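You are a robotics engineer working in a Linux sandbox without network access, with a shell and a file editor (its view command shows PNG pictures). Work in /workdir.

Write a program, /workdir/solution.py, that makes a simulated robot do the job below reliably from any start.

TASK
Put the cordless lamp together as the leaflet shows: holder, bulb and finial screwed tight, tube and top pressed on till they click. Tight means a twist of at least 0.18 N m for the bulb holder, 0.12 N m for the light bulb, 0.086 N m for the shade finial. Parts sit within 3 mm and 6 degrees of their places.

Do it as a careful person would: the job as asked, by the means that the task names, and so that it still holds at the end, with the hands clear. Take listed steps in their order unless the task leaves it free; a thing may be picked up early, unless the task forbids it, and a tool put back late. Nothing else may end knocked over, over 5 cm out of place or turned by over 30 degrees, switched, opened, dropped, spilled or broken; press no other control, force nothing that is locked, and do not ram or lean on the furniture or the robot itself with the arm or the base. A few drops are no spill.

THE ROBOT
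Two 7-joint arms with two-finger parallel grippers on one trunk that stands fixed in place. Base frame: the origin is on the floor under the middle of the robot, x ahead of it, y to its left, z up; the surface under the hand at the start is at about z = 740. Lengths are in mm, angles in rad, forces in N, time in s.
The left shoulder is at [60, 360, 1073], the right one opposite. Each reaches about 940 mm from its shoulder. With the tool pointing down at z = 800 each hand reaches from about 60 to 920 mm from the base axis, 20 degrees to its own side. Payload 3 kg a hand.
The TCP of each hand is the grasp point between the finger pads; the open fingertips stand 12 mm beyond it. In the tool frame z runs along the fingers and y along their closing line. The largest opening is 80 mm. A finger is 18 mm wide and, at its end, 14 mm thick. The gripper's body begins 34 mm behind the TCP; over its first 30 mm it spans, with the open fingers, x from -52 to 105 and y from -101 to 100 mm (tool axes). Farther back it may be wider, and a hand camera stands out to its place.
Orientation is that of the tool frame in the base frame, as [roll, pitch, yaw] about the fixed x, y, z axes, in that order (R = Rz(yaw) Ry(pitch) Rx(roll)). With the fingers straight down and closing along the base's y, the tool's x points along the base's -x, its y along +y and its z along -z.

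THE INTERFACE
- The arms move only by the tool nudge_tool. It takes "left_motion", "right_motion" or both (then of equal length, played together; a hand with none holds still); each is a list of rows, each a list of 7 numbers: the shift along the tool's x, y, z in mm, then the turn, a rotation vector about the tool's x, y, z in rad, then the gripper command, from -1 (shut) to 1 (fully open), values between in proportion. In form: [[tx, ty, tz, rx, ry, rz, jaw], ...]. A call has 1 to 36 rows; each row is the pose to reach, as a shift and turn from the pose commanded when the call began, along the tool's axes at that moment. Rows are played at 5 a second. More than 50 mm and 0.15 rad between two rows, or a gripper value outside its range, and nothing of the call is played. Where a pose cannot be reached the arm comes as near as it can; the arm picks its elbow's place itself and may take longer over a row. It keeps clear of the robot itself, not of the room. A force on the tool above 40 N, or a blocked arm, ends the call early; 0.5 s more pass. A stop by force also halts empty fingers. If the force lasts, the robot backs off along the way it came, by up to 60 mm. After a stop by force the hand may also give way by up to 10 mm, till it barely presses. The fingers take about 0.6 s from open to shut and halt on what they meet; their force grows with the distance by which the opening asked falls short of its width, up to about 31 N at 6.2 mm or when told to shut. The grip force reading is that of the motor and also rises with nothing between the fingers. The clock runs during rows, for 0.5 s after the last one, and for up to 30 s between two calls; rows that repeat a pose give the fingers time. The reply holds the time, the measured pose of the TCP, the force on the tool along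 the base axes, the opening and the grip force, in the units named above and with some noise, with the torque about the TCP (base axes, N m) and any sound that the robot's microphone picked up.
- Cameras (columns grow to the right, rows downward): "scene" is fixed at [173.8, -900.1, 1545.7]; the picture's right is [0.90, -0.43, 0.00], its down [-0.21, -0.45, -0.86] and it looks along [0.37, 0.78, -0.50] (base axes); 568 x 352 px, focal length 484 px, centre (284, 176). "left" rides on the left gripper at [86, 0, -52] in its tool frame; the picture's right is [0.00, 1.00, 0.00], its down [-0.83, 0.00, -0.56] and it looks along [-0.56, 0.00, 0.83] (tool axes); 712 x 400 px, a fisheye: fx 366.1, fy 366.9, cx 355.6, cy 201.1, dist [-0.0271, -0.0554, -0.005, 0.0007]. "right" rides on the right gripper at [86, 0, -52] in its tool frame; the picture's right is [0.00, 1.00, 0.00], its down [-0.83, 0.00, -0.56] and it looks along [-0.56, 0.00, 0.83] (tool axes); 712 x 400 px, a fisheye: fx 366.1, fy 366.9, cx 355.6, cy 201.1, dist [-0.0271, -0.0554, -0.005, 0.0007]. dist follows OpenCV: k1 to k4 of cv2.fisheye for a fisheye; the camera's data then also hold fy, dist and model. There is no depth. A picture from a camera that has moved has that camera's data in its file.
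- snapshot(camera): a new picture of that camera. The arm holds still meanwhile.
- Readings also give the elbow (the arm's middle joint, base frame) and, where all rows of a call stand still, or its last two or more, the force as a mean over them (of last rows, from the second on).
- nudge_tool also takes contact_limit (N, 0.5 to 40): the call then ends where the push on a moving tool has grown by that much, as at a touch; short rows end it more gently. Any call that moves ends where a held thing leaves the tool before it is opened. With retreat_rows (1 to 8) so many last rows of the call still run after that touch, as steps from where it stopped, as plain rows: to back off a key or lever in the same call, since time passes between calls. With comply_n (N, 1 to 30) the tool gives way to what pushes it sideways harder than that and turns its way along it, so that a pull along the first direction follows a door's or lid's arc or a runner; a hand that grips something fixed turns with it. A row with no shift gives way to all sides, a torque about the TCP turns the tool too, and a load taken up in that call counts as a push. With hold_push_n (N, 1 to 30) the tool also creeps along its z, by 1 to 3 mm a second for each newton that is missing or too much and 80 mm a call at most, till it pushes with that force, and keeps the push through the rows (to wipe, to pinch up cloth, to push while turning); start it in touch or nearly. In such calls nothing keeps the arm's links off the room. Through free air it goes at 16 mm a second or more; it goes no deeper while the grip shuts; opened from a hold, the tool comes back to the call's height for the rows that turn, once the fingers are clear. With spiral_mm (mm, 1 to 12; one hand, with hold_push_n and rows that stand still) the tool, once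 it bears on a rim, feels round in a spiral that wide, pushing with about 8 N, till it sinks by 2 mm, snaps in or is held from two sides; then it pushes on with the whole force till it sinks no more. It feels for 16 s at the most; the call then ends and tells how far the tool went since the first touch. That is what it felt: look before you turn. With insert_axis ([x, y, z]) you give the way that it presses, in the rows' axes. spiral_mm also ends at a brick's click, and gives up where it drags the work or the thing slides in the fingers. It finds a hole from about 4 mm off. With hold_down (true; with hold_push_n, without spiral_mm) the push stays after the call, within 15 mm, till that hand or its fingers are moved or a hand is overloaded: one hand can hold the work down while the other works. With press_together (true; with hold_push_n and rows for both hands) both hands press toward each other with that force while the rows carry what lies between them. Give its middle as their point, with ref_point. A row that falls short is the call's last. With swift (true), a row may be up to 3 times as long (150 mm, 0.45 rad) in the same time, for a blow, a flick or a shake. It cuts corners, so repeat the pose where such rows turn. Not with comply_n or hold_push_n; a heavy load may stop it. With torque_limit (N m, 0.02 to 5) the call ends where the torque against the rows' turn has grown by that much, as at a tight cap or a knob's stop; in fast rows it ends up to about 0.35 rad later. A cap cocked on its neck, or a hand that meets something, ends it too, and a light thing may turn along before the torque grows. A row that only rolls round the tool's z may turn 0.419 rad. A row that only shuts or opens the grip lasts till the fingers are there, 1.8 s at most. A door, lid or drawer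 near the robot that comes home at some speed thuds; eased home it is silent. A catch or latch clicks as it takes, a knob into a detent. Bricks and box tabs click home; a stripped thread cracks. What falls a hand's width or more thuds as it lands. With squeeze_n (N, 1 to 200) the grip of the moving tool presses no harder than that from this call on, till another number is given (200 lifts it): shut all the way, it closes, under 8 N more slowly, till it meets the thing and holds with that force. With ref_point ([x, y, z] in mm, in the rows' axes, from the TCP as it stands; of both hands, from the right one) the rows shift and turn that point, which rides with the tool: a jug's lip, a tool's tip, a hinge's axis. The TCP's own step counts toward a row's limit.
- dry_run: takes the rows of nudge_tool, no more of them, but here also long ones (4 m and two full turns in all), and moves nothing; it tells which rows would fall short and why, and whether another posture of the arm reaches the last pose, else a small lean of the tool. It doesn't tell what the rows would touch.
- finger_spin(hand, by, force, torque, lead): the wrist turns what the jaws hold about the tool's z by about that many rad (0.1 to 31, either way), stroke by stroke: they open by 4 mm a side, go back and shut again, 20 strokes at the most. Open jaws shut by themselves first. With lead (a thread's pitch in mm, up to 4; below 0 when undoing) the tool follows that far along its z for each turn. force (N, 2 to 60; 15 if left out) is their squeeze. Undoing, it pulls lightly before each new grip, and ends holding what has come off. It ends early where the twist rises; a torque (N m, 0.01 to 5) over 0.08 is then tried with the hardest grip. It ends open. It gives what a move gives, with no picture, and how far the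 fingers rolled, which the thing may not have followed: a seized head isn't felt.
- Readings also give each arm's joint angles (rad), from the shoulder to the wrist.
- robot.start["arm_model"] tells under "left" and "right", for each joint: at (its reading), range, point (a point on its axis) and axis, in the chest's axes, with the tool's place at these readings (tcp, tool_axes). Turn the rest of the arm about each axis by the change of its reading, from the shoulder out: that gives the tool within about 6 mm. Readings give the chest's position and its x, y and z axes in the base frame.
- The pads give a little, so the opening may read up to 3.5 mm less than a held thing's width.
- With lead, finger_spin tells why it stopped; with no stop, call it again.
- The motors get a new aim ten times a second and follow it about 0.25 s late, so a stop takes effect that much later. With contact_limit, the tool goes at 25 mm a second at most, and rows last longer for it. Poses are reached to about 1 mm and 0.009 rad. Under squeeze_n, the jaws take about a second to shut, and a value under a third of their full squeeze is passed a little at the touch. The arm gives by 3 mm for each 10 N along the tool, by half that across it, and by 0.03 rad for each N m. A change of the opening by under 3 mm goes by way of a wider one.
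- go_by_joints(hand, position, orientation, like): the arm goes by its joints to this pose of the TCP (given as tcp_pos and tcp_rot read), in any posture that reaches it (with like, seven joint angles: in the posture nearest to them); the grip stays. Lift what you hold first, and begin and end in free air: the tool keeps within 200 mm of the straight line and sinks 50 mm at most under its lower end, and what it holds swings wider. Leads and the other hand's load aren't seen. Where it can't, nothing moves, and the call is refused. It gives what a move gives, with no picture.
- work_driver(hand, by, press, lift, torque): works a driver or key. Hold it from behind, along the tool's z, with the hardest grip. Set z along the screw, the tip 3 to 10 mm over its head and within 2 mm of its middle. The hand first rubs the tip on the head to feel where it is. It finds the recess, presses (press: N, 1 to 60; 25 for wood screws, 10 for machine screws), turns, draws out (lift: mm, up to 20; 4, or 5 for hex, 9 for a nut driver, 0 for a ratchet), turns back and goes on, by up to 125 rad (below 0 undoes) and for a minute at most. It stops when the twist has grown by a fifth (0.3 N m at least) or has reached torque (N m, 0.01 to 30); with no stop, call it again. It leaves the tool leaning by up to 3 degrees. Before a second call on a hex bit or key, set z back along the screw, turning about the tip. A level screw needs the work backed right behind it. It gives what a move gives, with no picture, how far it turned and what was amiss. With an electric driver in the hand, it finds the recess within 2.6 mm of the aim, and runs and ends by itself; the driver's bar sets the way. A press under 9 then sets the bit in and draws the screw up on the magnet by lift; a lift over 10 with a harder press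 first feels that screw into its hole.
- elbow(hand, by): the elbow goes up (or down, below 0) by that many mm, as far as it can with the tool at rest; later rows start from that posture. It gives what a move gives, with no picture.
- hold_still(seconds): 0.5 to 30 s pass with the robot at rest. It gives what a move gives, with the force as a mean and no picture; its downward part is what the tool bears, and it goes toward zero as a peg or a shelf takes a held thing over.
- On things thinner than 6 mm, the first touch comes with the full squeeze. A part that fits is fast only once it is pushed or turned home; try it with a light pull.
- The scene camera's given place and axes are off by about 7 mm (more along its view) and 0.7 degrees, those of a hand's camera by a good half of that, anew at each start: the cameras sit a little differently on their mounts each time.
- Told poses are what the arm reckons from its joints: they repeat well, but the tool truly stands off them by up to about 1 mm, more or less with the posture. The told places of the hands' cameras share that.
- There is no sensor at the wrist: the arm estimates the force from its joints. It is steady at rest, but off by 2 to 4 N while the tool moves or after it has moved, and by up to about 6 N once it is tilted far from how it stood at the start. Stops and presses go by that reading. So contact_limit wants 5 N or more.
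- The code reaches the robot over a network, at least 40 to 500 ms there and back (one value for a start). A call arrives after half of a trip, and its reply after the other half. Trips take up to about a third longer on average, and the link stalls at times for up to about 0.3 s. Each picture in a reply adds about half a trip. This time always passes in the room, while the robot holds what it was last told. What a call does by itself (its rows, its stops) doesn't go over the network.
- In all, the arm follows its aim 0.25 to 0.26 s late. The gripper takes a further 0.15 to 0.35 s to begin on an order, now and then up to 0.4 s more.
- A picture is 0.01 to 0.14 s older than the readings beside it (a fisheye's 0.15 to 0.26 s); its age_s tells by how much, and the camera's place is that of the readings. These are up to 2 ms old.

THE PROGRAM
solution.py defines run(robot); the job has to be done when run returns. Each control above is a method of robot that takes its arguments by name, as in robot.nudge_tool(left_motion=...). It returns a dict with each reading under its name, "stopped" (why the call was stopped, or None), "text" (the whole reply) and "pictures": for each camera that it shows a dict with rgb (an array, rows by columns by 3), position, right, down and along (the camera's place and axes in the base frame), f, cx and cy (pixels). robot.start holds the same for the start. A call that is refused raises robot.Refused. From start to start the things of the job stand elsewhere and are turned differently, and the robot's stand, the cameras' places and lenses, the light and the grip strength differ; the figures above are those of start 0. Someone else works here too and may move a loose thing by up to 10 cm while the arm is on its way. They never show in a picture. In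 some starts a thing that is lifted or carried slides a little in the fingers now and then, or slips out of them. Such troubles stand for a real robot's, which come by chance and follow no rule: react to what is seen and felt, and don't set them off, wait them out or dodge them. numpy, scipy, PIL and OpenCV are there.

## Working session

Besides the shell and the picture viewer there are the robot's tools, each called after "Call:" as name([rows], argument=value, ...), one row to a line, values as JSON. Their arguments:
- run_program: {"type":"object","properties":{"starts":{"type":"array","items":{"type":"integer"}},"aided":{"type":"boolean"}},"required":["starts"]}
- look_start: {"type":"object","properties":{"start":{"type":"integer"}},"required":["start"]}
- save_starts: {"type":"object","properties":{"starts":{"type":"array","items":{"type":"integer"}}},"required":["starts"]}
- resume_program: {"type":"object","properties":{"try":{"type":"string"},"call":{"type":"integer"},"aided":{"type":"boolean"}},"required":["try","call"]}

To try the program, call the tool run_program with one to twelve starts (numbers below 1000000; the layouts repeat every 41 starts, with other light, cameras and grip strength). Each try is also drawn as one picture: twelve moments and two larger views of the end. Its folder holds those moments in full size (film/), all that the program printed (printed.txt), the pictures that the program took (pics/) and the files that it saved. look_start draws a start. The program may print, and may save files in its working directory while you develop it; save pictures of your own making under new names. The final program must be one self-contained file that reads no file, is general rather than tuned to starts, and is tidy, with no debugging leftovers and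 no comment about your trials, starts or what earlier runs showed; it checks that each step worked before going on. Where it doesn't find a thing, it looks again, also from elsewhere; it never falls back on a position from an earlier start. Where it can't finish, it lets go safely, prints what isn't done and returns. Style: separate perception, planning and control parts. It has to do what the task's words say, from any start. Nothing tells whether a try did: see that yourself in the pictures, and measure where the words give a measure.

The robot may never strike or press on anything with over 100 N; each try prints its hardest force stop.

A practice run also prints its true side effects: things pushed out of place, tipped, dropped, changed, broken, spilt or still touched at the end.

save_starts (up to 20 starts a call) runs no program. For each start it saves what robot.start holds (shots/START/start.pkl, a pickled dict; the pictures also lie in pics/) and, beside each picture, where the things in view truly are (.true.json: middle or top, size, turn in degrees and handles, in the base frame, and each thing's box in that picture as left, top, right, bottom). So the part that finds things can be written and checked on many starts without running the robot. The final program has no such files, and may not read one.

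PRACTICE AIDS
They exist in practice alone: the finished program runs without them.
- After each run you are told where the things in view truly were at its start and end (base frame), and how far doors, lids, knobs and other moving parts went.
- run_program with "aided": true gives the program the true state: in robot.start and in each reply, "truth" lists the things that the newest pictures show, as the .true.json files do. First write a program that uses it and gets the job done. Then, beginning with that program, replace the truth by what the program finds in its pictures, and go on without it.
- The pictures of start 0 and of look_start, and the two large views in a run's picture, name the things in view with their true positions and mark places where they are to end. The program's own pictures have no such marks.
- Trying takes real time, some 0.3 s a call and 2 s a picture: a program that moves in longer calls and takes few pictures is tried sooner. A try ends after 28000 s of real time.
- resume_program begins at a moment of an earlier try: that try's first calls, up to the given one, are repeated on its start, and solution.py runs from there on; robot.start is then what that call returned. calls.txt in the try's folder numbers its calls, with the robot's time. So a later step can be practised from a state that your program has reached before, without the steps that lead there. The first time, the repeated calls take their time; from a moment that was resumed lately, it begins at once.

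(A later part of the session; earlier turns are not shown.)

```bash
cd /workdir; cat src/a_parts.py src/d_plan.py
```

```text
"""Puts the cordless lamp together with two arms and their hand cameras.

Lengths are in mm, angles in rad, places in the robot's base frame. The file has four parts:
the catalogue of the lamp's parts, perception, planning and control.
"""
import contextlib
import functools
import itertools
from dataclasses import dataclass, field, replace

import cv2
import numpy as np
from scipy import ndimage, optimize
from scipy.spatial.transform import Rotation

TABLE = 740.0
UP = np.array([0.0, 0.0, 1.0])
SIDES = ("left", "right")


def unit(v):
    return v / (np.linalg.norm(v, axis=-1, keepdims=True) + 1e-12)


def turned(vector):
    return Rotation.from_rotvec(vector).as_matrix()


def frame_about(axis):
    """Three orthonormal rows, the last of which is the axis."""
    first = unit(np.cross([0.0, 1.0, 0.0] if abs(axis[1]) < 0.9 else [1.0, 0.0, 0.0], axis))
    return np.array([first, np.cross(axis, first), axis])


def wrapped(angle):
    return (angle + np.pi) % (2 * np.pi) - np.pi


def ramp(value, zero_at, one_at):
    return np.clip((value - zero_at) / (one_at - zero_at), 0.0, 1.0)


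# ======================================================================================
# The lamp's parts
# ======================================================================================

@dataclass(eq=False)
class Part:
    """A body of revolution. Its own heights count from its underside, along its axis."""
    name: str
    colour: str
    solids: list            # convex pieces from the bottom up, each a list of (radius, height)
    rims: list = ()         # circles inside the outline: (radius, height, +1 on top or -1 underneath)
    mark: tuple = None      # the patch by which it is spotted: colour, height, radius
    leans: tuple = (90,)    # the angles in degrees at which it can lie after a fall
    grip: float = 0.0       # the height at which it is gripped
    width: float = 0.0      # what the gripper reads when it holds it there
    fixing: str = "loose"   # loose, screw or click
    brink: float = 0.0      # heights of its underside over the table: where it bears if it misses its hole,
    lands: float = 0.0      # how far it is lowered,
    seat: float = 0.0       # and where it sits in the finished lamp
    pitch: float = 0.0      # of its thread
    tight: float = 0.0      # the twist in N m that counts as tight

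    def __post_init__(self):
        self.solids = [np.array(solid, float) for solid in self.solids]
        self.profile = np.vstack(self.solids)
        self.radius, self.height = self.profile.max(axis=0)
        levels = np.arange(0.25, self.height, 0.5)
        radii = np.max([np.interp(levels, solid[:, 1], solid[:, 0], 0, 0) for solid in self.solids], axis=0)
        self.middle = float(np.average(levels, weights=radii ** 2))
        tops = {levels[radii > radius - 5].max() + 0.5: radius for radius in np.arange(self.radius, 0, -5)[::-1]}
        self.terraces = [(radius, top) for top, radius in tops.items()]       # cylinders that together hold it
        self.mark = self.mark or (self.colour, self.middle, self.radius)

    def extent(self, height, angle):
        """How far it reaches from a point of its axis, in a direction at that angle to the axis."""
        radii, heights = self.profile.T
        return float(np.max(radii * abs(np.sin(angle)) + (heights - height) * np.cos(angle)))

    def rest_height(self, lean):
        """The height of its middle over the table when its axis leans by that much."""
        return self.extent(self.middle, np.pi - lean)


FOOT = Part("lamp foot", "brass", [[(61, 0), (61, 9), (55, 13), (40, 18), (20, 22)], [(4.8, 22), (4.4, 152)]],
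            leans=(), grip=126, width=9)
SEAT = Part("seat disc", "brass", [[(26.9, 0), (26.9, 8.4), (24, 10.5), (12, 13)]], [(6.1, 13, 1), (6.1, 0, -1)],
            leans=(90, 180), grip=14, width=52, brink=152.5, lands=108, seat=22)
VASE = Part("pear vase", "teal", [[(19, 0), (25, 7), (27.2, 17), (24.6, 30), (19, 45), (13.6, 57)]],
            [(5.4, 57, 1), (5.4, 0, -1)], leans=(110, 180), grip=25, width=55.5, brink=152.5, lands=98, seat=35)
RING = Part("spacer ring", "brass", [[(16.4, 0), (16.4, 10), (15.5, 11)]], [(6.1, 11, 1), (6.1, 0, -1)],
            grip=14, width=32.4, brink=152.5, lands=108, seat=93)
BEAD = Part("round bead", "blue", [[(11, 0), (16, 5), (19, 11), (19.8, 17), (19, 23), (16, 29), (11, 34)]],
            [(5.3, 33, 1), (5.3, 1, -1)], leans=(50, 70, 90), grip=17, width=40, brink=152.5, lands=106, seat=104)
DISH = Part("gallery dish", "brass", [[(28.6, 0), (28.9, 13.3)]], [(5.8, 3.6, 1), (5.8, 0, -1)],
            leans=(90, 180), grip=14, width=58, brink=152.5, lands=138, seat=138)
HOLDER = Part("bulb holder", "black", [[(13.5, 0), (13.5, 31)]], [(7, 31, 1), (5, 0, -1)], leans=(90, 180),
              grip=26, width=27, fixing="screw", brink=152.5, lands=146, seat=142, pitch=1.3, tight=0.18)
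BULB = Part("light bulb", "white",
            [[(6.2, 0), (6.2, 12)], [(9.7, 12), (14.7, 22), (17.3, 33), (17.3, 43), (14.4, 52), (9, 58), (1, 61)]],
            mark=("bright", 54, 13), leans=(78,),
            grip=42, width=33, fixing="screw", brink=174, lands=168, seat=161.3, pitch=2.8, tight=0.12)
TUBE = Part("opal tube", "white", [[(25, 0), (25, 89.5)]], [(21.2, 89.5, 1), (21.2, 0, -1)], mark=("dark", 89.5, 18),
            grip=75, width=49.2, fixing="click", brink=151.5, lands=143, seat=142)
TOP = Part("studded top", "brass",
           [[(20.7, 0), (20.7, 6.5)], [(25.6, 6.5), (25.6, 13.3), (23.5, 16.5)], [(2.7, 16.5), (2.7, 43.5)]],
           leans=(128,), grip=15, width=50.6, fixing="click", brink=232, lands=226, seat=225)
SHADE = Part("lamp shade", "beige", [[(85, 0), (65.8, 99.5)], [(11.1, 90), (11.1, 107.7)]],
             [(62.8, 99.5, 1), (3.8, 107.7, 1)], mark=("brass", 106, 13), leans=(),
             grip=110, width=21, brink=179, lands=152, seat=152)
FINIAL = Part("shade finial", "brass", [[(11.4, 0), (11.5, 13), (8.8, 20), (4.5, 25), (1, 27.6)]], [(3, 0, -1)],
              grip=18, width=23, fixing="screw", brink=269, lands=266, seat=260, pitch=1.0, tight=0.086)
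ORDER = (SEAT, VASE, RING, BEAD, DISH, HOLDER, BULB, TUBE, TOP, SHADE, FINIAL)


@functools.cache
def lamp_with(count):
    """The shape of the lamp once so many parts are on its foot."""
    base, rod = FOOT.solids
    solids = [base] + [solid + [0, part.seat] for part in ORDER[:count] for solid in part.solids]
    if HOLDER not in ORDER[:count]:
        solids.append(np.maximum(rod, [0, solids[-1][-1, 1]]))
    return Part("lamp", "brass", solids, mark=FOOT.mark)


@dataclass
class Pose:
    """Where a part is: the middle of its underside, and its axis."""
    base: np.ndarray
    axis: np.ndarray = field(default_factory=UP.copy)

    def at(self, height):
        return self.base + height * self.axis

    @property
    def lean(self):
        return float(np.arccos(np.clip(self.axis[2], -1.0, 1.0)))

    @property
    def heading(self):
        return float(np.arctan2(self.axis[1], self.axis[0]))


def standing(xy, height=0.0):
    return Pose(np.array([xy[0], xy[1], TABLE + height]))


def resting(part, xy, heading, lean):
    """The pose of a part that rests on the table with its middle over xy."""
    axis = np.array([np.sin(lean) * np.cos(heading), np.sin(lean) * np.sin(heading), np.cos(lean)])
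    return Pose(np.array([xy[0], xy[1], TABLE + part.rest_height(lean)]) - part.middle * axis, axis)


# ======================================================================================
# Planning
# ======================================================================================

DOWN = np.diag([-1.0, 1.0, -1.0])
FINGERTIP = 12.0                    # how far the fingers stand beyond the TCP
PALM = 34.0                         # how far the gripper's body begins behind it
LONGEST_STRETCH = 714.0             # from shoulder to wrist
UPPER_ARM, LOWER_ARM = 326.6, 392.8
LAST_JOINT = (-3.65, 2.08)
FOREARM = np.array([(length, share * aside) for length, aside in ((0, 72), (45, 68), (90, 56), (135, 36))
                    for share in (-1, -0.5, 0, 0.5, 1)] + [(length, 0) for length in (180, 225, 270, 320)])
HOMES = {"left": np.array([400.0, 330.0, TABLE + 320]), "right": np.array([360.0, -480.0, TABLE + 320])}


def swing(yaw, tilt):
    """A tilt about the fingers' closing line, then a yaw about the vertical."""
    (cy, ct), (sy, st) = np.cos([yaw, tilt]), np.sin([yaw, tilt])
    return np.array([[cy * ct, -sy, cy * st], [sy * ct, cy, sy * st], [-st, 0.0, ct]])


@dataclass
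class Stance:
    """A pose of a hand whose closing line is level. The yaw is not wrapped: it tells how the wrist is wound."""
    point: np.ndarray
    yaw: float = 0.0
    tilt: float = 0.0

    @property
    def axes(self):
        return swing(self.yaw, self.tilt) @ DOWN

    def raised(self, by):
        return Stance(self.point + by * UP, self.yaw, self.tilt)

    def at_height(self, z):
        return self.raised(z - self.point[2])

    def is_like(self, other):
        return np.linalg.norm(self.point - other.point) < 15 and abs(self.yaw - other.yaw) < 0.4 and abs(self.tilt - other.tilt) < 0.2

    def toward(self, other, share):
        return Stance(*(a + share * (b - a) for a, b in zip(vars(self).values(), vars(other).values())))


@functools.cache
def hand_balls(opening):
    """Balls (x, y, z, radius) in the tool's axes that fill the hand, the two fingertips first."""
    balls = [(0, side * (opening / 2 + y), z, r) for y, z, r in ((7, 3, 9), (9, -12, 11), (17, -26, 12)) for side in (-1, 1)]
    balls += [(x, y, -PALM - 5, 5) for x in (-47, -20, 7, 32) for y in np.linspace(-96, 96, 9)]
    balls += [(x, y, -PALM - 5, 5) for x in (55, 78, 100) for y in (-25, 0, 25)]
    balls += [(-5, y, -75, 38) for y in (-63, -21, 21, 63)] + [(80, 0, -68, 30), (58, 0, -120, 34)]
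    balls += [(0, 0, z, 54) for z in range(-115, -240, -30)]
    return np.array(balls, float)


class Limb:
    """The geometry of one arm."""

    def __init__(self, side, shoulder):
        self.side, self.shoulder = side, shoulder
        self.winding = 1.0 if side == "left" else -1.0
        self.home = Stance(HOMES[side])
        x, y, _ = HOMES["right" if side == "left" else "left"]
        self.other_hand = np.array([x - 40, y, 150.0, np.inf])      # a post round it where it is parked

    def bearing(self, point):
        return float(np.arctan2(point[1] - self.shoulder[1], point[0] - self.shoulder[0]))

    def wrist(self, stance):
        along = stance.axes[:, 2]
        flange = stance.point - 207 * along
        back = self.shoulder - flange
        return flange + 88 * unit(back - (back @ along) * along)

    def stretch(self, stance):
        return float(np.linalg.norm(self.wrist(stance) - self.shoulder))

    def forearm(self, stance):
        """The way from the wrist to the raised elbow, and the way at right angles to it under the arm."""
        back = self.shoulder - self.wrist(stance)
        span = np.linalg.norm(back)
        rise = np.arccos(min(1.0, (span ** 2 + LOWER_ARM ** 2 - UPPER_ARM ** 2) / (2 * span * LOWER_ARM)))
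        back, over = back / span, unit(UP - back[2] * back / span ** 2)
        return np.cos(rise) * back + np.sin(rise) * over, np.sin(rise) * back - np.cos(rise) * over

    def bend(self, stance):
        """How far the wrist is bent down; it cannot be bent far the other way."""
        to_elbow, under = self.forearm(stance)
        return float(np.arctan2(stance.axes[:, 2] @ under, -stance.axes[:, 2] @ to_elbow)) - 0.21

    def folded(self, stance):
        """Whether the upper arm leans back; on a straight way to such a stance the elbow swings out sideways."""
        return np.linalg.norm((stance.point - self.shoulder)[:2]) < 520

    def posture(self, stance):
        """Roughly the joint angles for a stance with the elbow on top."""
        bearing = self.bearing(stance.point)
        return [-self.winding * bearing, 0.0, 0.0, 2.1, 0.0, 1.0, self.winding * float(stance.yaw - bearing)]

    def drawn_in(self, stance):
        """The stance, brought nearer to the shoulder as far as it is out of reach."""
        inward = unit((self.shoulder - stance.point) * [1, 1, 0])
        while self.stretch(stance) > LONGEST_STRETCH:
            stance = Stance(stance.point + 2 * inward, stance.yaw, stance.tilt)
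        return stance

    def yaws(self, point, first=None, step=np.pi / 12):
        """The yaws that the wrist allows at a point, in steps from the first."""
        bearing = self.bearing(point)
        yaws = (bearing if first is None else first) + step * np.arange(-20, 21)
        wound = self.winding * (yaws - bearing)
        return yaws[(wound > LAST_JOINT[0] + 0.4) & (wound < LAST_JOINT[1] - 0.4)]

    def balls(self, stance, opening):
        """Balls in the base frame that fill the hand, the wrist and the forearm."""
        hand = hand_balls(opening)
        wrist, forearm = self.wrist(stance), self.forearm(stance)[0]
        across = unit(np.cross(forearm, stance.axes[:, 2]))
        centres = np.vstack([stance.point + hand[:, :3] @ stance.axes.T, wrist + FOREARM @ [forearm, across]])
        return np.column_stack([centres, np.r_[hand[:, 3], np.full(len(FOREARM), 56.0)]])

    def cost(self, stance, opening, posts):
        """How awkward a stance is and how near it comes to things; infinite where it cannot be taken."""
        stretch = self.stretch(stance)
        if stretch > LONGEST_STRETCH:
            return np.inf
        bend, balls, posts = self.bend(stance), self.balls(stance, opening), np.vstack([posts, self.other_hand])
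        if bend < -0.35 or np.min(balls[2:, 2] - balls[2:, 3]) < TABLE + 2:
            return np.inf
        aside = np.hypot(balls[:, :1] - posts[:, 0], balls[:, 1:2] - posts[:, 1]) - posts[:, 2]
        above = balls[:, 2:3] - posts[:, 3]
        gaps = np.hypot(np.maximum(aside, 0), np.maximum(above, 0)) + np.minimum(np.maximum(aside, above), 0)
        gaps = gaps.min(axis=1, initial=np.inf) - balls[:, 3]
        if gaps.min() < 0:
            return np.inf
        crowding = np.sum((np.maximum(14 - gaps, 0) / 7) ** 2) + 0.5 * ramp(gaps.min(), 35, 10)
        posture = 0.2 * (stance.yaw - self.bearing(stance.point)) ** 2 + 4 * stance.tilt ** 2 + 1.5 * abs(stance.tilt)
        return crowding + posture + 1.5 * ramp(stretch, 670, LONGEST_STRETCH) ** 2 + 4 * ramp(bend, 0.35, -0.35) ** 2


@dataclass
class Hold:
    """A part in a hand: its underside in the tool's axes, and the hand's tilt at which it is upright."""
    part: Part
    base: np.ndarray
    slant: float

    @property
    def axis(self):
        return DOWN @ swing(0.0, -self.slant) @ UP

    @property
    def opening(self):
        return min(80.0, round(self.part.width) + 24.0)

    def stance(self, xy, height, yaw, tilt=None):
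        """The hand's stance with the part's middle over xy and its lowest point at a height over the table."""
        stance = Stance(np.zeros(3), yaw, self.slant if tilt is None else tilt)
        middle = [*xy, TABLE + height + self.part.rest_height(stance.tilt - self.slant)]
        stance.point = middle - stance.axes @ (self.base + self.part.middle * self.axis)
        return stance


def grasp_of(part, pose, yaw, tilt):
    """The stance in which a hand takes a part, with palm and fingertips clear, and the hold that comes of it."""
    stance = Stance(pose.at(part.grip), yaw, tilt)
    slant = tilt - pose.lean * (1 if np.cos(yaw - pose.heading) > 0 else -1)
    stance.point = stance.point - max(0.0, part.extent(part.grip, slant) - PALM + 2.5) * stance.axes[:, 2]
    lowest = TABLE + (part.grip - FINGERTIP if pose.lean == 0 else 2.0)
    stance.point[2] = max(stance.point[2], lowest + FINGERTIP * np.cos(tilt) + 9 * abs(np.sin(tilt)))
    return stance, Hold(part, stance.axes.T @ (pose.base - stance.point), slant)


def upright_hold(part):
    return grasp_of(part, standing((0, 0)), 0.0, 0.0)[1]


def posts_of(part, pose):
    if pose.lean == 0:
        return [(*pose.base[:2], radius, pose.base[2] + top) for radius, top in part.terraces]
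    middle = pose.at(part.middle)
    return [(*middle[:2], max(part.radius, 0.6 * part.height), middle[2] + part.extent(part.middle, pose.lean))]


@dataclass
class Scene:
    """What is believed to be on the table."""
    lamp: np.ndarray = None
    count: int = 0                                  # of the parts that are on the lamp
    loose: dict = field(default_factory=dict)       # the poses of the others
    clutter: np.ndarray = field(default_factory=lambda: np.zeros((0, 4)))
    unseen: set = field(default_factory=set)        # the parts that were not known when the clutter was mapped
    misses: list = field(default_factory=list)      # the stances in which a grasp has failed

    def things(self, without=()):
        """The known things with their poses; FOOT stands for the lamp."""
        lamp = [] if FOOT in without else [(lamp_with(self.count), standing(self.lamp))]
        return lamp + [(part, pose) for part, pose in self.loose.items() if part not in without]

    def posts(self, near, without=(), within=300.0):
        posts = np.vstack([self.clutter, *(posts_of(*thing) for thing in self.things(without))])
        return posts[np.linalg.norm(posts[:, :2] - near[:2], axis=1) - posts[:, 2] < within]

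    def has_room(self, part, xy):
        """Whether a part could be there: not where another is, nor in something taller than itself."""
        tall = self.clutter[self.clutter[:, 3] > TABLE + max(part.height, 2 * part.radius) + 30]
        others = [(other, pose.at(other.middle)[:2]) for other, pose in self.things(without=(part,))]
        return (np.linalg.norm(tall[:, :2] - xy, axis=1).min(initial=np.inf) > 14
                and not any(overlap(Find(part, standing(xy)), *other) for other in others))

    def place(self, part, pose):
        """Notes where a part is; what was taken for clutter there is that part."""
        self.loose[part] = pose
        apart = np.linalg.norm(self.clutter[:, :2] - pose.at(part.middle)[:2], axis=1)
        self.clutter = self.clutter[apart > max(part.radius, 0.6 * part.height) + 20] if part in self.unseen else self.clutter
        self.unseen.discard(part)

    def skyline(self):
        if self.lamp is None:
            return TABLE + FOOT.height
        return max(post[3] for thing in self.things() for post in posts_of(*thing))

    def later(self, count):
        """The scene as it will be when so many parts are on the lamp."""
        return replace(self, count=count, loose={part: self.loose[part] for part in ORDER[count:] if part in self.loose})

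    def without(self, part):
        return replace(self, loose={other: pose for other, pose in self.loose.items() if other is not part})

    def pose_of(self, part):
        return standing(self.lamp) if part is FOOT else self.loose[part]


@dataclass
class Plan:
    """Take a part, and bring it over the lamp or to a free spot on the table."""
    cost: float
    limb: Limb
    grasp: Stance
    hold: Hold
    spot: np.ndarray        # None for the lamp
    yaw: float
    tilt: float


class Planner:
    UPRIGHT_TILTS = np.radians([0, -8, 8, -16, 16, -23, 23, -30, 30, -37, 37, -44, 44])
    ANY_TILTS = np.radians(np.arange(-60, 61, 4))
    SPOTS = np.array(list(itertools.product(np.arange(420.0, 761, 20), np.arange(-360.0, 361, 20))))
    DETOUR = 3.0        # the cost of setting a part down on the way

    def __init__(self, limbs):
        self.limbs = limbs

    def grasps(self, scene, part):
        """For each arm, tilt and way round, the best grasp: (cost, limb, stance, hold)."""
        pose = scene.pose_of(part)
        posts = scene.posts(pose.base, without=(part,))
        found = {}
        for limb in self.limbs:
            lying = 0 < pose.lean < 3
            yaws = limb.yaws(pose.base, pose.heading, np.pi) if lying else limb.yaws(pose.base)
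            for yaw, tilt in itertools.product(yaws, self.UPRIGHT_TILTS if pose.lean == 0 else self.ANY_TILTS):
                stance, hold = grasp_of(part, pose, yaw, tilt)
                cost = limb.cost(stance, hold.opening, posts) + self.DETOUR * sum(map(stance.is_like, scene.misses))
                key = limb, tilt, round(hold.slant, 2), yaw if lying else None
                if cost < found.get(key, [np.inf])[0]:
                    found[key] = cost, limb, stance, hold
        return sorted(found.values(), key=lambda grasp: grasp[0])

    def mounting(self, scene, limb, hold):
        """The best yaw in which an arm puts a held part on the lamp: (cost, yaw)."""
        part, options = hold.part, [(np.inf, 0.0)]
        if abs(hold.slant) <= (0.01 if part.fixing != "loose" else 0.45):
            posts = scene.posts(scene.lamp, without=(part, FOOT))
            for yaw in limb.yaws(scene.lamp):
                above = hold.stance(scene.lamp, lamp_with(scene.count).height + 5, yaw)
                if limb.stretch(above) < LONGEST_STRETCH:
                    options.append((limb.cost(hold.stance(scene.lamp, part.lands, yaw), hold.opening, posts), yaw))
        return min(options)

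    def mounting_plans(self, scene, part):
        if scene.pose_of(part).lean > 0:
            return []
        plans = []
        for cost, limb, stance, hold in self.grasps(scene, part):
            more, yaw = self.mounting(scene, limb, hold)
            plans.append(Plan(cost + more, limb, stance, hold, None, yaw, hold.slant))
        return sorted((plan for plan in plans if plan.cost < np.inf), key=lambda plan: plan.cost)

    def free_spot(self, scene, part, limb, failed=()):
        """A new and roomy place in easy reach of this arm, and of one that reaches the lamp well."""
        lamp_limb = min(self.limbs, key=lambda other: np.linalg.norm(scene.lamp - other.shoulder[:2]))
        if np.linalg.norm(scene.lamp - limb.shoulder[:2]) < 745:
            lamp_limb = limb
        pose = scene.pose_of(part)
        posts = np.vstack([scene.posts(scene.lamp, without=(part,), within=np.inf), limb.other_hand, lamp_limb.other_hand])
        room = (np.linalg.norm(self.SPOTS[:, None] - posts[:, :2], axis=2) - posts[:, 2]).min(axis=1)
        far = np.max([np.linalg.norm(self.SPOTS - arm.shoulder[:2], axis=1) for arm in (limb, lamp_limb)], axis=0)
        from_lamp, from_part = (np.linalg.norm(self.SPOTS - xy, axis=1) for xy in (scene.lamp, pose.base[:2]))
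        cost = (8 * ramp(room - part.radius, 110, 0) ** 2 + 10 * ramp(far, 680, 800) ** 2 + 10 * ramp(from_lamp, 260, 100) ** 2
                + ramp(self.SPOTS[:, 0], 500, 400) ** 2 + from_part / 600)
        cost[room < part.radius + 15] = np.inf
        for spot in failed:
            cost[np.linalg.norm(self.SPOTS - spot, axis=1) < 80] = np.inf
        best = np.inf, self.SPOTS[np.argmin(cost)]
        for index in np.argsort(cost)[:40]:
            if cost[index] < best[0]:
                spot = self.SPOTS[index]
                near, hold = scene.posts(spot, without=(part,)), upright_hold(part)
                retaking = min(lamp_limb.cost(hold.stance(spot, 0.0, yaw), hold.opening, near)
                               for yaw in lamp_limb.yaws(spot, step=np.pi / 6))
                best = min(best, (cost[index] + retaking, spot), key=lambda option: option[0])
        return best[1]

    def setting_down(self, scene, limb, hold, spot):
        """The ways to set a held part down, as nearly upright as can be: (cost, yaw, tilt), the best first."""
        part = hold.part
        posts = scene.posts(spot, without=(part,))
        topples = np.arctan2(part.profile[0, 0], part.middle)
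        tilts = [hold.slant] if abs(hold.slant) < 0.8 else sorted(self.ANY_TILTS, key=lambda tilt: abs(tilt - hold.slant))
        options = []
        for tilt in tilts:
            if len(options) > 40:
                break
            for yaw in limb.yaws(spot, step=np.pi / 6):
                stance = hold.stance(spot, 0.0, yaw, tilt)
                cost = limb.cost(stance, hold.opening, posts) + 12 * ((tilt - hold.slant) / topples) ** 2
                if cost < np.inf and stance.point[2] > TABLE + FINGERTIP * np.cos(tilt) + 9 * abs(np.sin(tilt)):
                    options.append((cost, yaw, tilt))
        return sorted(options)

    def shifting_plans(self, scene, part, spot=None):
        """Plans that set a part down upright on a free spot."""
        spots = {limb: self.free_spot(scene, part, limb) if spot is None else spot for limb in self.limbs}
        grasps = self.grasps(scene, part)
        if scene.pose_of(part).lean > 0:
            grasps = sorted(grasps, key=lambda grasp: grasp[0] + 12 * abs(grasp[3].slant))
        plans = [Plan(cost + more + self.DETOUR, limb, stance, hold, spots[limb], yaw, tilt)
                 for cost, limb, stance, hold in grasps[:10]
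                 for more, yaw, tilt in self.setting_down(scene, limb, hold, spots[limb])[:4]]
        return sorted(plans, key=lambda plan: plan.cost)

    def crowding(self, scene, part):
        """The cost of the best grasp of a part."""
        return min((grasp[0] for grasp in self.grasps(scene, part)), default=np.inf)

    def effort(self, scene, part):
        """The cost of getting hold of a part, and the neighbour that is best shifted for that, if any."""
        best = self.crowding(scene, part), None
        if best[0] > 2 * self.DETOUR:
            for other, pose in scene.loose.items():
                if other is not part and np.linalg.norm(pose.base - scene.loose[part].base) < 260 + other.radius:
                    cost = self.crowding(scene.without(other), part) + self.DETOUR
                    if cost < best[0]:
                        best = min(best, (cost + self.crowding(scene, other), other), key=lambda option: option[0])
        return best

    def in_the_way(self, scene, part):
        """A part that is better shifted first: it crowds this one, or the growing lamp would crowd it."""
        for other, pose in scene.loose.items():
            if other is not part and np.linalg.norm(pose.base[:2] - scene.lamp) < 300:
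                in_its_turn = self.effort(scene.later(ORDER.index(other)), other)[0]
                if in_its_turn > 2 * self.DETOUR:
                    now, neighbour = self.effort(scene, other)
                    if now + self.DETOUR < in_its_turn and now + 0.5 < self.effort(scene.later(scene.count + 1), other)[0]:
                        return neighbour or other
        return self.effort(scene, part)[1]

    def plans(self, scene, part):
        """The ways to bring a part onto the lamp or a step nearer to it, the best first."""
        later = min(self.DETOUR, *(self.mounting(scene, limb, upright_hold(part))[0] for limb in self.limbs))
        shifts = [replace(plan, cost=plan.cost + later) for plan in self.shifting_plans(scene, part)]
        return sorted(self.mounting_plans(scene, part) + shifts, key=lambda plan: plan.cost)

    def foot_place(self, scene):
        """Where the foot must go so that an arm can screw on its highest part, or None if it may stay."""
        def stretch(xy):
            return min(limb.stretch(Stance(np.array([*xy, TABLE + FINIAL.brink + FINIAL.grip + 5]))) for limb in self.limbs)

        if stretch(scene.lamp) < LONGEST_STRETCH - 12:
            return None
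        posts = scene.posts(scene.lamp, without=(FOOT,))

        def cost(xy):
            room = np.min(np.linalg.norm(posts[:, :2] - xy, axis=1) - posts[:, 2], initial=200.0) - FOOT.radius
            return ramp(stretch(xy), LONGEST_STRETCH - 30, LONGEST_STRETCH) ** 2 + 0.7 * ramp(room, 40, 0) ** 2

        return min((scene.lamp + step * way[:2] for way in CIRCLE for step in (25, 40)), key=cost)

    def views_round(self, scene, limb, xy, count):
        """Stances from which an arm's camera sees a place closely, from sides as far apart as is safe."""
        posts, bearing = scene.posts(xy), limb.bearing(xy)

        def view(turn):
            yaw = bearing + turn
            return limb.drawn_in(Stance(np.array([xy[0] - 64 * np.cos(yaw), xy[1] - 64 * np.sin(yaw), scene.skyline() + 45]), yaw))

        return [view(min((wish, wish / 2, 0.0), key=lambda turn: limb.cost(view(turn), 80.0, posts) + 3 * abs(turn - wish)))
                for wish in np.linspace(-0.9, 0.9, count)]

    def way(self, scene, limb, start, goal, hold=None):
        """Stances that lead from start to goal: straight up, across over everything, and straight down."""
        def hangs(stance):
            balls = limb.balls(stance, 80.0)
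            lowest = np.min(balls[:, 2] - balls[:, 3])
            if hold:
                middle = stance.point + stance.axes @ (hold.base + hold.part.middle * hold.axis)
                lowest = min(lowest, middle[2] - hold.part.rest_height(stance.tilt - hold.slant))
            return stance.point[2] - lowest

        height = scene.skyline() + 25 + max(hangs(start.toward(goal, share)) for share in (0.0, 0.5, 1.0))
        return [limb.drawn_in(end.at_height(max(height, end.point[2]))) for end in (start, goal)] + [goal]
```

```bash
cd /workdir; cat src/b_percep.py src/c_find.py
```

```text
# ======================================================================================
# Perception
# ======================================================================================

def told_place(data):
    return np.array(data["position"], float), np.array([data["right"], data["down"], data["along"]], float)


class Lens:
    """What is learnt about one hand's camera: its error on the mount, and the table's tint."""

    def __init__(self, data, tcp, tool_axes):
        position, axes = told_place(data)
        self.tcp, self.tool_axes = axes @ (tcp - position), axes @ tool_axes
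        self.mount = np.zeros(6)        # shift and turn; like the tool's place, in the camera's axes
        self.tint = None
        self.sightings = []             # bearings of things that stand still
        self.centred = []               # points seen midway between the fingers


class Picture:
    """A fisheye picture with its colour and edge measures."""

    def __init__(self, data, lens, opening):
        self.lens, self.data = lens, data
        self.told = position, axes = told_place(data)
        self.tcp, self.tool_axes = position + lens.tcp @ axes, axes.T @ lens.tool_axes
        self.colour = self._colour_against_table(data["rgb"])
        self.edges = self._edge_tensor()
        self.usable = self._usable(opening)

    def _colour_against_table(self, rgb):
        """Log brightness, redness and blueness, each nought on the table."""
        red, green, blue = cv2.split(np.log(cv2.GaussianBlur(rgb.astype(np.float32), (0, 0), 0.8) + 8))
        colour = np.dstack([green, red - green, blue - green])
        rows, columns = green.shape
        usual = np.median(colour[rows // 12:rows * 2 // 3:3, columns // 5:-columns // 5:3], axis=(0, 1))
        if self.lens.tint is None:
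            self.lens.tint = usual[1:]
        return colour - np.array([usual[0], *self.lens.tint], np.float32)

    def _edge_tensor(self):
        weighted = self.colour * np.array([1.0, 3.0, 1.2], np.float32)
        dx, dy = (cv2.Sobel(weighted, -1, *order, scale=0.125) for order in ((1, 0), (0, 1)))
        return np.dstack([(dx * dx - dy * dy).sum(axis=2), (2 * dx * dy).sum(axis=2)])

    def _usable(self, opening):
        """1 where neither the lens's rim nor a finger is seen."""
        mask = np.zeros(self.colour.shape[:2], np.uint8)
        cv2.circle(mask, (round(self.data["cx"]), round(self.data["cy"])), round(0.93 * self.data["f"]), 1, -1)
        mask[:2], mask[-2:] = 0, 0
        for side in (-1, 1):
            corners = [(x, side * (opening / 2 + y), z) for x in (-10, 10)
                       for y, z in ((2, 12), (16, 12), (4, -34), (42, -34))]
            outline = cv2.convexHull(self.pixels(self.tcp + np.array(corners) @ self.tool_axes.T).astype(np.int32))
            cv2.fillPoly(mask, [outline], 0)
            cv2.polylines(mask, [outline], True, 0, 5)
        return mask

    @property
    def eye(self):
        return mounted(self.told, self.lens.mount)[0]

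    def in_camera(self, points):
        eye, axes = mounted(self.told, self.lens.mount)
        return (points - eye) @ axes.T

    def pixels(self, points):
        x, y, z = np.moveaxis(self.in_camera(points), -1, 0)
        off_axis = np.hypot(x, y) + 1e-9
        angle = np.minimum(np.arctan2(off_axis, z), 1.3)
        scale = angle * np.polyval([*self.data["dist"][::-1], 1.0], angle * angle) / off_axis
        return np.stack([self.data["f"] * scale * x + self.data["cx"],
                         self.data["fy"] * scale * y + self.data["cy"]], axis=-1)

    def likeness(self, name, colour=None):
        """How far each pixel looks like a material, from 0 to 1."""
        bright, red, blue = np.moveaxis(self.colour if colour is None else colour, -1, 0)
        if name == "brass":
            return np.maximum(ramp(blue, -0.4, -0.65) * ramp(red, -0.1, 0.0), 0.7 * ramp(bright, 0.3, 0.45))
        if name == "teal":
            return ramp(red, -0.2, -0.4)
        if name == "blue":
            return ramp(blue, 0.22, 0.4) * ramp(red, 0.1, 0.0)
        if name == "black":
            return ramp(bright, -0.6, -0.95) * ramp(abs(blue), 0.4, 0.25) * ramp(red, -0.2, -0.1)
        if name == "white":
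            return np.maximum(ramp(red, 0.02, 0.05), ramp(bright, 0.2, 0.3)) * ramp(blue, -0.3, -0.2)
        if name == "bright":
            return ramp(bright, 0.0, 0.8) * ramp(blue, -0.3, -0.2)
        if name == "dark":
            return ramp(bright, 0.1, -0.7) * ramp(abs(blue), 0.5, 0.35) * ramp(red, -0.2, -0.1)
        if name == "paper":
            return ramp(bright + blue, -0.35, -0.1) * ramp(red, 0.03, 0.07)
        if name == "beige":
            return ramp(red, 0.02, 0.06) * ramp(blue, -0.06, -0.15) * ramp(blue, -0.7, -0.5)
        return ramp(red, 0.055, 0.035) * ramp(red, -0.2, -0.12) * ramp(abs(blue), 0.28, 0.2) * ramp(bright, -0.9, -0.7)


def mounted(told, mount):
    """A camera's place and axes, from the told ones and the error of its mount."""
    position, axes = told
    return position + mount[:3] @ axes, cv2.Rodrigues(mount[3:])[0] @ axes


def sample(image, pixels):
    """The image's values at an array of pixels that has two dimensions."""
    return cv2.remap(image, pixels.astype(np.float32), None, cv2.INTER_LINEAR)


# ---- outlines ------------------------------------------------------------------------

CIRCLE = np.array([(np.cos(a), np.sin(a), 0.0) for a in np.linspace(0, 2 * np.pi, 64, endpoint=False)])


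def surface_points(profile):
    """Points on the circles of a profile, in the part's own axes."""
    return (profile[:, 0, None, None] * CIRCLE + profile[:, 1, None, None] * UP).reshape(-1, 3)


def contour(part, pose, eye, spacing):
    """The lines of a part as seen from the eye, a point every `spacing` rad of view.

    Gives the points and their tangents, and for each whether it lies on the outer outline.
    """
    axes = frame_about(pose.axis)
    view = frame_about(unit(pose.at(part.height / 2) - eye))
    eye_height = (eye - pose.base) @ pose.axis

    def flat(points):
        seen = (points - eye) @ view.T
        return (seen[:, :2] / np.maximum(seen[:, 2:], 1.0)).astype(np.float32)

    def loop_round(local):
        points = pose.base + local @ axes
        corners = points[cv2.convexHull(flat(points), returnPoints=False)[:, 0]]
        corners = np.vstack([corners, corners[:1]])
        run = np.r_[0, np.cumsum(np.linalg.norm(np.diff(unit(corners - eye), axis=0), axis=1))]
        stations = np.linspace(0, run[-1], max(8, int(run[-1] / spacing)), endpoint=False)
        ahead, behind = (np.column_stack([np.interp(stations + step, run, c, period=run[-1]) for c in corners.T])
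                         for step in (spacing / 4, -spacing / 4))
        return (ahead + behind) / 2, unit(ahead - behind), flat(corners)

    def within(points, border):
        sides, to_points = np.diff(border, axis=0), flat(points)[:, None] - border[:-1]
        return (sides[:, 0] * to_points[..., 1] - sides[:, 1] * to_points[..., 0] >= 0).all(axis=1)

    loops = [loop_round(surface_points(solid)) for solid in part.solids]
    lines = []
    for i, (points, tangents, _) in enumerate(loops):
        shown, outer = np.ones(len(points), bool), np.ones(len(points), bool)
        for j, (_, _, border) in enumerate(loops):
            if j != i:
                overlaps = within(points, border)
                outer &= ~overlaps
                if (j > i) == (eye_height > part.solids[max(i, j)][0, 1]):
                    shown &= ~overlaps
        lines.append((points[shown], tangents[shown], outer[shown]))
    for radius, height, face in part.rims:
        if face * (eye_height - height) > 0.35 * np.linalg.norm(eye - pose.base):
            points, tangents, _ = loop_round(surface_points(np.array([[radius, height]], float)))
            lines.append((points, tangents, np.zeros(len(points), bool)))
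    return (np.concatenate(column) for column in zip(*lines))


class Trace:
    """A part's contour laid over a picture, with the picture's edges across it."""
    STEP = 0.5

    def __init__(self, picture, part, pose):
        self.picture, self.part, self.pose = picture, part, pose
        size = (part.radius + part.height / 2) / np.linalg.norm(pose.at(part.height / 2) - picture.eye)
        points, tangents, outer = contour(part, pose, picture.eye, np.clip(size / 12, 0.006, 0.014))
        pixels = picture.pixels(points)
        tangents = unit(picture.pixels(points + 0.2 * tangents) - pixels)
        seen = sample(picture.usable, pixels[None])[0] > 0
        self.share = seen.mean()
        self.points, self.pixels, self.outer = points[seen], pixels[seen], outer[seen]
        self.normals = tangents[seen, ::-1] * [1, -1]

    def shift_by(self, pose):
        """How far each point moves across the contour when the part takes another pose."""
        swing = turned(np.cross(self.pose.axis, pose.axis))
        moved = pose.base + (self.points - self.pose.base) @ swing.T
        return ((self.picture.pixels(moved) - self.pixels) * self.normals).sum(axis=1)

    def edges_within(self, reach):
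        """Offsets across the contour, and for each point and offset the strength of an edge that peaks there."""
        steps = int(reach / self.STEP) + 2
        offsets = np.arange(-steps, steps + 1) * self.STEP
        across = self.pixels[:, None] + offsets[:, None] * self.normals[:, None]
        along = self.normals[:, None, ::-1] * [1, -1]
        tensor = sum(sample(self.picture.edges, across + k * along) for k in (-1, 0, 1)) / 3
        nx, ny = self.normals.T[..., None]
        energy = tensor[..., 0] * (nx * nx - ny * ny) + tensor[..., 1] * 2 * nx * ny
        strength = ndimage.gaussian_filter1d(np.sqrt(np.maximum(energy, 0)), 1.0, axis=1)
        peaks = strength >= ndimage.maximum_filter1d(strength, 5, axis=1)
        peaks[:, [0, -1]] = False
        alike = self.picture.likeness(self.part.colour, sample(self.picture.colour, across))
        leaves_part = ramp(ndimage.convolve1d(alike, [-1, 0, 0, 0, 0, 0, 0, 0, 1], axis=1, mode="nearest"), 0.0, 0.5)
        fitting = np.where(self.outer[:, None], 0.55 + 0.45 * leaves_part, 0.7)
        return offsets, peaks * fitting * strength ** 2 / (strength ** 2 + 0.03 ** 2)

    def nearest_edges(self, reach=2.5):
        offsets, strength = self.edges_within(reach)
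        best = (strength * np.exp(-0.5 * (offsets / (0.6 * reach)) ** 2)).argmax(axis=1)
        return offsets[best], strength[np.arange(len(best)), best]

    def support(self):
        """How well the picture bears out the contour, from 0 to 1."""
        offset, strength = self.nearest_edges()
        return float(np.mean(strength * np.exp(-0.5 * (offset / 1.2) ** 2)))

    def stands_out(self):
        """How far the part's colour lies just inside the outline, and not just outside it."""
        pixels, normals = self.pixels[self.outer], self.normals[self.outer]
        if not len(pixels):
            return 0.0
        depth = max(3.0, 0.15 * np.linalg.norm(pixels - pixels.mean(axis=0), axis=1).min())
        colours = sample(self.picture.colour, np.array([pixels - depth * normals, pixels + depth * normals]))
        inside, outside = self.picture.likeness(self.part.colour, colours)
        return float(inside.mean() * (1 - 0.7 * outside.mean()))


def fit(pictures, part, pose_of, spans):
    """Lays a part's contour on the pictures' edges.

    pose_of turns a few numbers into a pose; each is searched within its span about nought.
    Gives the best numbers and the traces there, or None if too little of the part is in view.
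    """
    spans = np.array(spans, float)
    values = np.zeros(len(spans))
    for attempt in range(5):
        traces = [Trace(picture, part, pose_of(values)) for picture in pictures]
        traces = [trace for trace in traces if trace.share > 0.2]
        if not traces:
            return None
        if attempt == 4:
            return values, traces
        slopes = np.vstack([np.column_stack([100 * trace.shift_by(pose_of(values + step)) for step in np.diag(spans) / 100])
                            for trace in traces])
        if attempt < 2:
            values = values + spans * _best_on_grid(traces, slopes, 0.3 ** attempt)
        else:
            offset, strength = np.hstack([trace.nearest_edges() for trace in traces])
            weight = strength / (1 + (offset / 1.2) ** 2)
            normal = slopes.T @ (weight[:, None] * slopes) + 4 * np.eye(len(spans))
            values = values + spans * np.linalg.solve(normal, slopes.T @ (weight * offset) - 4 * values / spans)


def _best_on_grid(traces, slopes, share):
    """The step, as a share of the spans, that brings most contour points onto edges."""
    swings = share * np.percentile(abs(slopes), 90, axis=0)
    counts = np.clip(np.ceil(swings), 1, 30 if len(swings) < 3 else 9).astype(int)
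    grid = np.array(list(itertools.product(*(np.linspace(-share, share, 2 * n + 1) for n in counts))))
    found = [trace.edges_within(swings.sum() + 3) for trace in traces]
    offsets, strength = found[0][0], np.vstack([edges for _, edges in found])
    blur = max(1.0, 0.7 * (swings / counts).max()) / Trace.STEP
    taper = np.arange(-int(2 * blur), int(2 * blur) + 1)
    nearness = ndimage.grey_dilation(strength, structure=np.exp(-0.5 * (taper / blur) ** 2)[None] - 1)
    index = np.clip(np.rint((grid @ slopes.T - offsets[0]) / Trace.STEP).astype(int), 0, len(offsets) - 1)
    score = nearness[np.arange(len(slopes)), index].mean(axis=1)
    return grid[np.argmax(score - 0.02 * (grid ** 2).sum(axis=1) / share ** 2)]


# ---- finding parts on the table ------------------------------------------------------

SURE = 0.33         # the least score at which a part counts as seen
CELL = 4.0
CORNER = np.array([200.0, -760.0])
GRID = np.stack(np.meshgrid(CORNER[0] + CELL * np.arange(230), CORNER[1] + CELL * np.arange(410), indexing="ij"), -1)


def grid_at(height):
    return np.dstack([GRID, np.full(GRID.shape[:2], TABLE + height)])


def colour_map(pictures, colour, height):
    """For each cell of the grid, the share of the pictures that show that colour at that height."""
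    votes, views = 0.0, 0.3
    for picture in pictures:
        pixels = picture.pixels(grid_at(height))
        seen = sample(picture.usable, pixels)
        votes, views = votes + seen * picture.likeness(colour, sample(picture.colour, pixels)), views + seen
    return votes / views


def likely_places(pictures, colour, height, radius, possible=None):
    """The places where most pictures show a patch of that colour and size at that height."""
    shares = colour_map(pictures, colour, height)
    response = ndimage.gaussian_filter(shares, 0.7 * radius / CELL) - ndimage.gaussian_filter(shares, 1.4 * radius / CELL)
    peaks = (response == ndimage.maximum_filter(response, 5)) & (response > 0.03)
    return [xy for xy in GRID[peaks][np.argsort(-response[peaks])] if not possible or possible(xy)][:6]


def quality(trace):
    return trace.support() * (0.5 + 0.5 * trace.stands_out())


def best_views(part, pose, pictures, count=4):
    """The nearest pictures that have most of the part in their frame."""
    points = pose.base + surface_points(part.profile)[::7] @ frame_about(pose.axis)
    framing = [picture for picture in pictures if sample(picture.usable, picture.pixels(points)[None]).mean() > 0.6]
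    return sorted(framing, key=lambda picture: np.linalg.norm(picture.eye - pose.base))[:count]


def shifted(pose):
    return lambda step: Pose(pose.base + [step[0], step[1], 0.0], pose.axis)


@dataclass
class Find:
    """A part at a pose, and how well the pictures bear that out."""
    part: Part
    pose: Pose
    score: float = 0.0
    views: int = 0

    @property
    def xy(self):
        return self.pose.at(self.part.middle)[:2]


def fitted(pictures, part, pose_of, spans, measure=quality):
    """The best fit over the nearest views; the worst of three or more is let off, as things hide each other."""
    first = pose_of(np.zeros(len(spans)))
    result = fit(best_views(part, first, pictures), part, pose_of, spans)
    if result is None:
        return Find(part, first)
    scores = sorted(map(measure, result[1]))
    score = float(np.mean(scores[len(scores) > 2:])) * (0.85 if len(scores) == 1 else 1.0)
    return Find(part, pose_of(result[0]), score, len(scores))


def roughly_placed(part, pictures):
    """Where a part stands, as far as cameras that are not yet calibrated agree on it."""
    finds = []
    for xy in likely_places(pictures, *part.mark):
        views = [fitted([picture], part, shifted(standing(xy)), [14, 14]) for picture in best_views(part, standing(xy), pictures)]
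        views = sorted(views, key=lambda find: -find.score)[:3]
        if len(views) > 1:
            middle = np.median([find.xy for find in views], axis=0)
            agreeing = [find.score * ramp(np.linalg.norm(find.xy - middle), 16.0, 8.0) for find in views]
            finds.append(Find(part, standing(middle), float(np.mean(agreeing))))
    return max(finds, key=lambda find: find.score, default=None)


def find_standing(parts, pictures):
    """Shares out the things that stand on the table among the parts, so that the whole fits best."""
    finds = [fitted(pictures, part, shifted(standing(xy)), [11, 11])
             for part in parts for xy in likely_places(pictures, *part.mark)]
    finds = sorted((find for find in finds if find.score > SURE), key=lambda find: -find.score)
    places, best = [], {}
    for find in finds:
        near = [i for i, other in enumerate(places) if overlap(find, other.part, other.xy)] or [len(places)]
        if near[0] == len(places):
            places.append(find)
        best.setdefault((near[0], parts.index(find.part)), find)
    scores = np.zeros((len(places), len(parts)))
    for pair, find in best.items():
        scores[pair] = find.score
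    return [best[pair] for pair in zip(*optimize.linear_sum_assignment(scores, maximize=True)) if pair in best]


def overlap(find, part, xy):
    return np.linalg.norm(find.xy - xy) < 0.6 * (find.part.radius + part.radius)


def find_anyhow(part, pictures, possible):
    """Looks for one part, standing or fallen, at the places for which possible(xy) holds."""
    def tumbling(xy, heading, lean):
        return lambda step: resting(part, xy + step[:2], heading + step[2], lean + sum(step[3:]))

    finds = [fitted(pictures, part, shifted(standing(xy)), [11, 11])
             for xy in likely_places(pictures, *part.mark, possible)[:4]]
    colour = "bright" if part.colour == "white" else part.colour
    for lean in np.radians(part.leans):
        places = likely_places(pictures, colour, part.rest_height(lean), max(part.radius, part.height / 3), possible)[:3]
        if lean > 3:
            finds += [fitted(pictures, part, shifted(resting(part, xy, 0.0, lean)), [11, 11]) for xy in places]
        else:
            rough = [fitted(pictures, part, tumbling(xy, heading, lean), [9, 9, 0.3])
                     for xy in places for heading in np.arange(12) * np.pi / 6]
            finds += [fitted(pictures, part, tumbling(find.xy, find.pose.heading, lean), [2, 2, 0.1, 0.22])
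                      for find in sorted(rough, key=lambda find: -find.score)[:3]]
    finds = [find for find in finds if find.score > SURE and find.views > 1 and possible(find.xy)]
    return max(finds, key=lambda find: find.score + 0.02 * (find.pose.lean == 0), default=None)


# ---- the lamp, and a part in the hand ------------------------------------------------

def find_lamp(count, pictures, near=None):
    """Where the lamp with so many parts stands; searched near a place, or else everywhere."""
    lamp, best, place = lamp_with(count), 0.3, None
    for xy in likely_places(pictures, *lamp.mark)[:3] if near is None else [near]:
        result = fit(best_views(lamp, standing(xy), pictures), lamp, shifted(standing(xy)), [10, 10])
        support = np.mean([trace.support() for trace in result[1]]) if result else 0.0
        if support > best:
            best, place = support, xy + result[0]
    return place


def lamp_is_at(count, picture, xy):
    """Whether a picture in which a held part hides some of the lamp still shows it at that place."""
    return fitted([picture], lamp_with(count), shifted(standing(xy)), [5, 5], Trace.support).score > 0.2


def height_on_lamp(part, lamp_xy, pictures):
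    """The height of a part's underside on the lamp, or None if it is not seen there."""
    def lifted(height):
        return lambda step: standing(lamp_xy + step[:2], height + step[2])

    finds = [fitted(pictures, part, lifted(height), [1.5, 1.5, 7], Trace.support) for height in (part.seat, part.seat + 9)]
    best = max(finds, key=lambda find: find.score)
    return best.pose.base[2] - TABLE if best.score > 0.26 else None


def depth_in_hand(picture, part, base, axis):
    """How much farther along the fingers a held part seems to be than at base (in the tool's axes).

    As the part is midway between the fingers, its bearing is kept for the calibration of the camera.
    """
    def slid(step):
        return Pose(picture.tcp + picture.tool_axes @ (base + [0.0, *step]), picture.tool_axes @ axis)

    result = fit([picture], part, slid, [2.5, 8])
    if result is None:
        return 0.0
    trace = result[1][0]
    if trace.support() > 0.45:
        height = np.mean((trace.points - trace.pose.base) @ trace.pose.axis)
        picture.lens.centred.append(trace.picture.in_camera(trace.pose.at(height)))
    return result[0][1]


# ---- everything else in the room -----------------------------------------------------

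def clutter_posts(pictures, known):
    """Upright posts (x, y, radius, top) round whatever is neither table nor a known part with its pose."""
    levels = np.array([0, 12, 25, 45, 70, 100, 150])
    clear, blocked = np.zeros((len(levels), *GRID.shape[:2]), bool), np.zeros(GRID.shape[:2], bool)
    for picture in pictures:
        telling = picture.usable.copy()
        for part, pose in known:
            for solid in part.solids:
                points = pose.base + surface_points(solid + [6, 0]) @ frame_about(pose.axis)
                cv2.fillPoly(telling, [cv2.convexHull(picture.pixels(points).astype(np.int32))], 0)
        table = cv2.medianBlur((picture.likeness("table") > 0.4).astype(np.uint8), 5) * telling
        blocked |= sample(telling - table, picture.pixels(grid_at(0))) > 0
        clear |= [sample(table, picture.pixels(grid_at(level))) > 0 for level in levels]
    taken = ndimage.binary_opening(blocked & ~clear[0], iterations=2)
    taken[:np.argmax(clear[0].mean(axis=1) > 0.4) + 20] = False        # the floor before the table's edge
    taken &= GRID[..., 0] > 410                                        # the robot's own shadow
    tops = np.where(clear.any(axis=0), levels[clear.argmax(axis=0)], 200) * taken
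    tops = ndimage.maximum_filter(ndimage.median_filter(tops, 5), 3)
    tops[ndimage.grey_opening(tops, 25) == 200] = 600                  # walls
    paper = taken & (ndimage.gaussian_filter(colour_map(pictures, "paper", 0), 6) > 0.2)
    paper |= ndimage.binary_closing(paper, np.ones((35, 5)))
    taken |= paper
    tops = np.where(paper, 10 + 1.5 * CELL * np.cumsum(paper, axis=0), tops)      # a leaflet leans back
    border = taken & ~ndimage.binary_erosion(taken, iterations=2, border_value=1)
    sparse = [(np.indices(taken.shape) % step == 0).all(axis=0) for step in (2, 4)]
    chosen = (border & sparse[0]) | (taken & sparse[1] & (tops < 600))
    return np.column_stack([GRID[chosen], np.full(chosen.sum(), CELL), TABLE + tops[chosen]])


# ---- calibration ---------------------------------------------------------------------

def note_sightings(part, pose, pictures, landmark, span):
    """Keeps the bearings of a standing part for the calibration of the cameras."""
    for picture in best_views(part, pose, pictures, len(pictures)):
        result = fit([picture], part, shifted(pose), [span, span])
        if result and result[1][0].share > 0.7 and quality(result[1][0]) > 0.42:
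            trace = result[1][0]
            height = trace.points[:, 2].mean() - TABLE
            bearing = unit(picture.in_camera(np.r_[trace.pose.base[:2], TABLE + height]))
            picture.lens.sightings.append((landmark, trace.pose.base[:2], height, picture.told, bearing))


def calibrate(lenses):
    """Finds the cameras' errors on their mounts from things that were seen from several places."""
    starts = {landmark: xy for lens in lenses for landmark, xy, *_ in lens.sightings}
    number = {landmark: i for i, landmark in enumerate(starts)}
    spread = np.array([3.5, 3.5, 3.5, 0.005, 0.005, 0.005])
    tables = []
    for lens in lenses:
        rows = [(number[landmark], height, *told, bearing) for landmark, _, height, told, bearing in lens.sightings]
        tables.append([np.array(column) for column in zip(*rows)])

    def misfit(values):
        mounts, places = values[:6 * len(lenses)].reshape(-1, 6), values[6 * len(lenses):].reshape(-1, 2)
        errors = [mounts.ravel()]
        for lens, mount, table in zip(lenses, mounts * spread, tables):
            centred = np.reshape(lens.centred, (-1, 3)) @ turned(mount[3:]) + mount[:3]
            errors.append((centred - lens.tcp) @ lens.tool_axes[:, 1] / 0.25)
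            if table:
                index, height, position, axes, bearing = table
                seen = np.einsum("nij,nj->ni", axes, np.column_stack([places[index], TABLE + height]) - position)
                seen = (seen - mount[:3]) @ turned(mount[3:]).T
                distance = np.linalg.norm(seen, axis=1, keepdims=True)
                errors.append(((seen - distance * bearing) / np.hypot(0.5, 0.0015 * distance)).ravel())
        return np.concatenate(errors)

    first = np.concatenate([lens.mount / spread for lens in lenses] + list(starts.values()))
    values = optimize.least_squares(misfit, first, loss="soft_l1", f_scale=1.5).x
    for lens, mount in zip(lenses, values[:6 * len(lenses)].reshape(-1, 6)):
        lens.mount = mount * spread
    return dict(zip(starts, values[6 * len(lenses):].reshape(-1, 2)))


def calibrate_on_table(pictures, lenses):
    """A first calibration, on the parts that are not easily taken for each other."""
    for part in (FOOT, VASE, RING, BEAD, HOLDER, BULB, TUBE, FINIAL):
        find = roughly_placed(part, pictures)
        if find and find.score > SURE:
            note_sightings(part, find.pose, pictures, part, 12)
    calibrate(lenses)
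    for lens in lenses:
        lens.sightings.clear()
```

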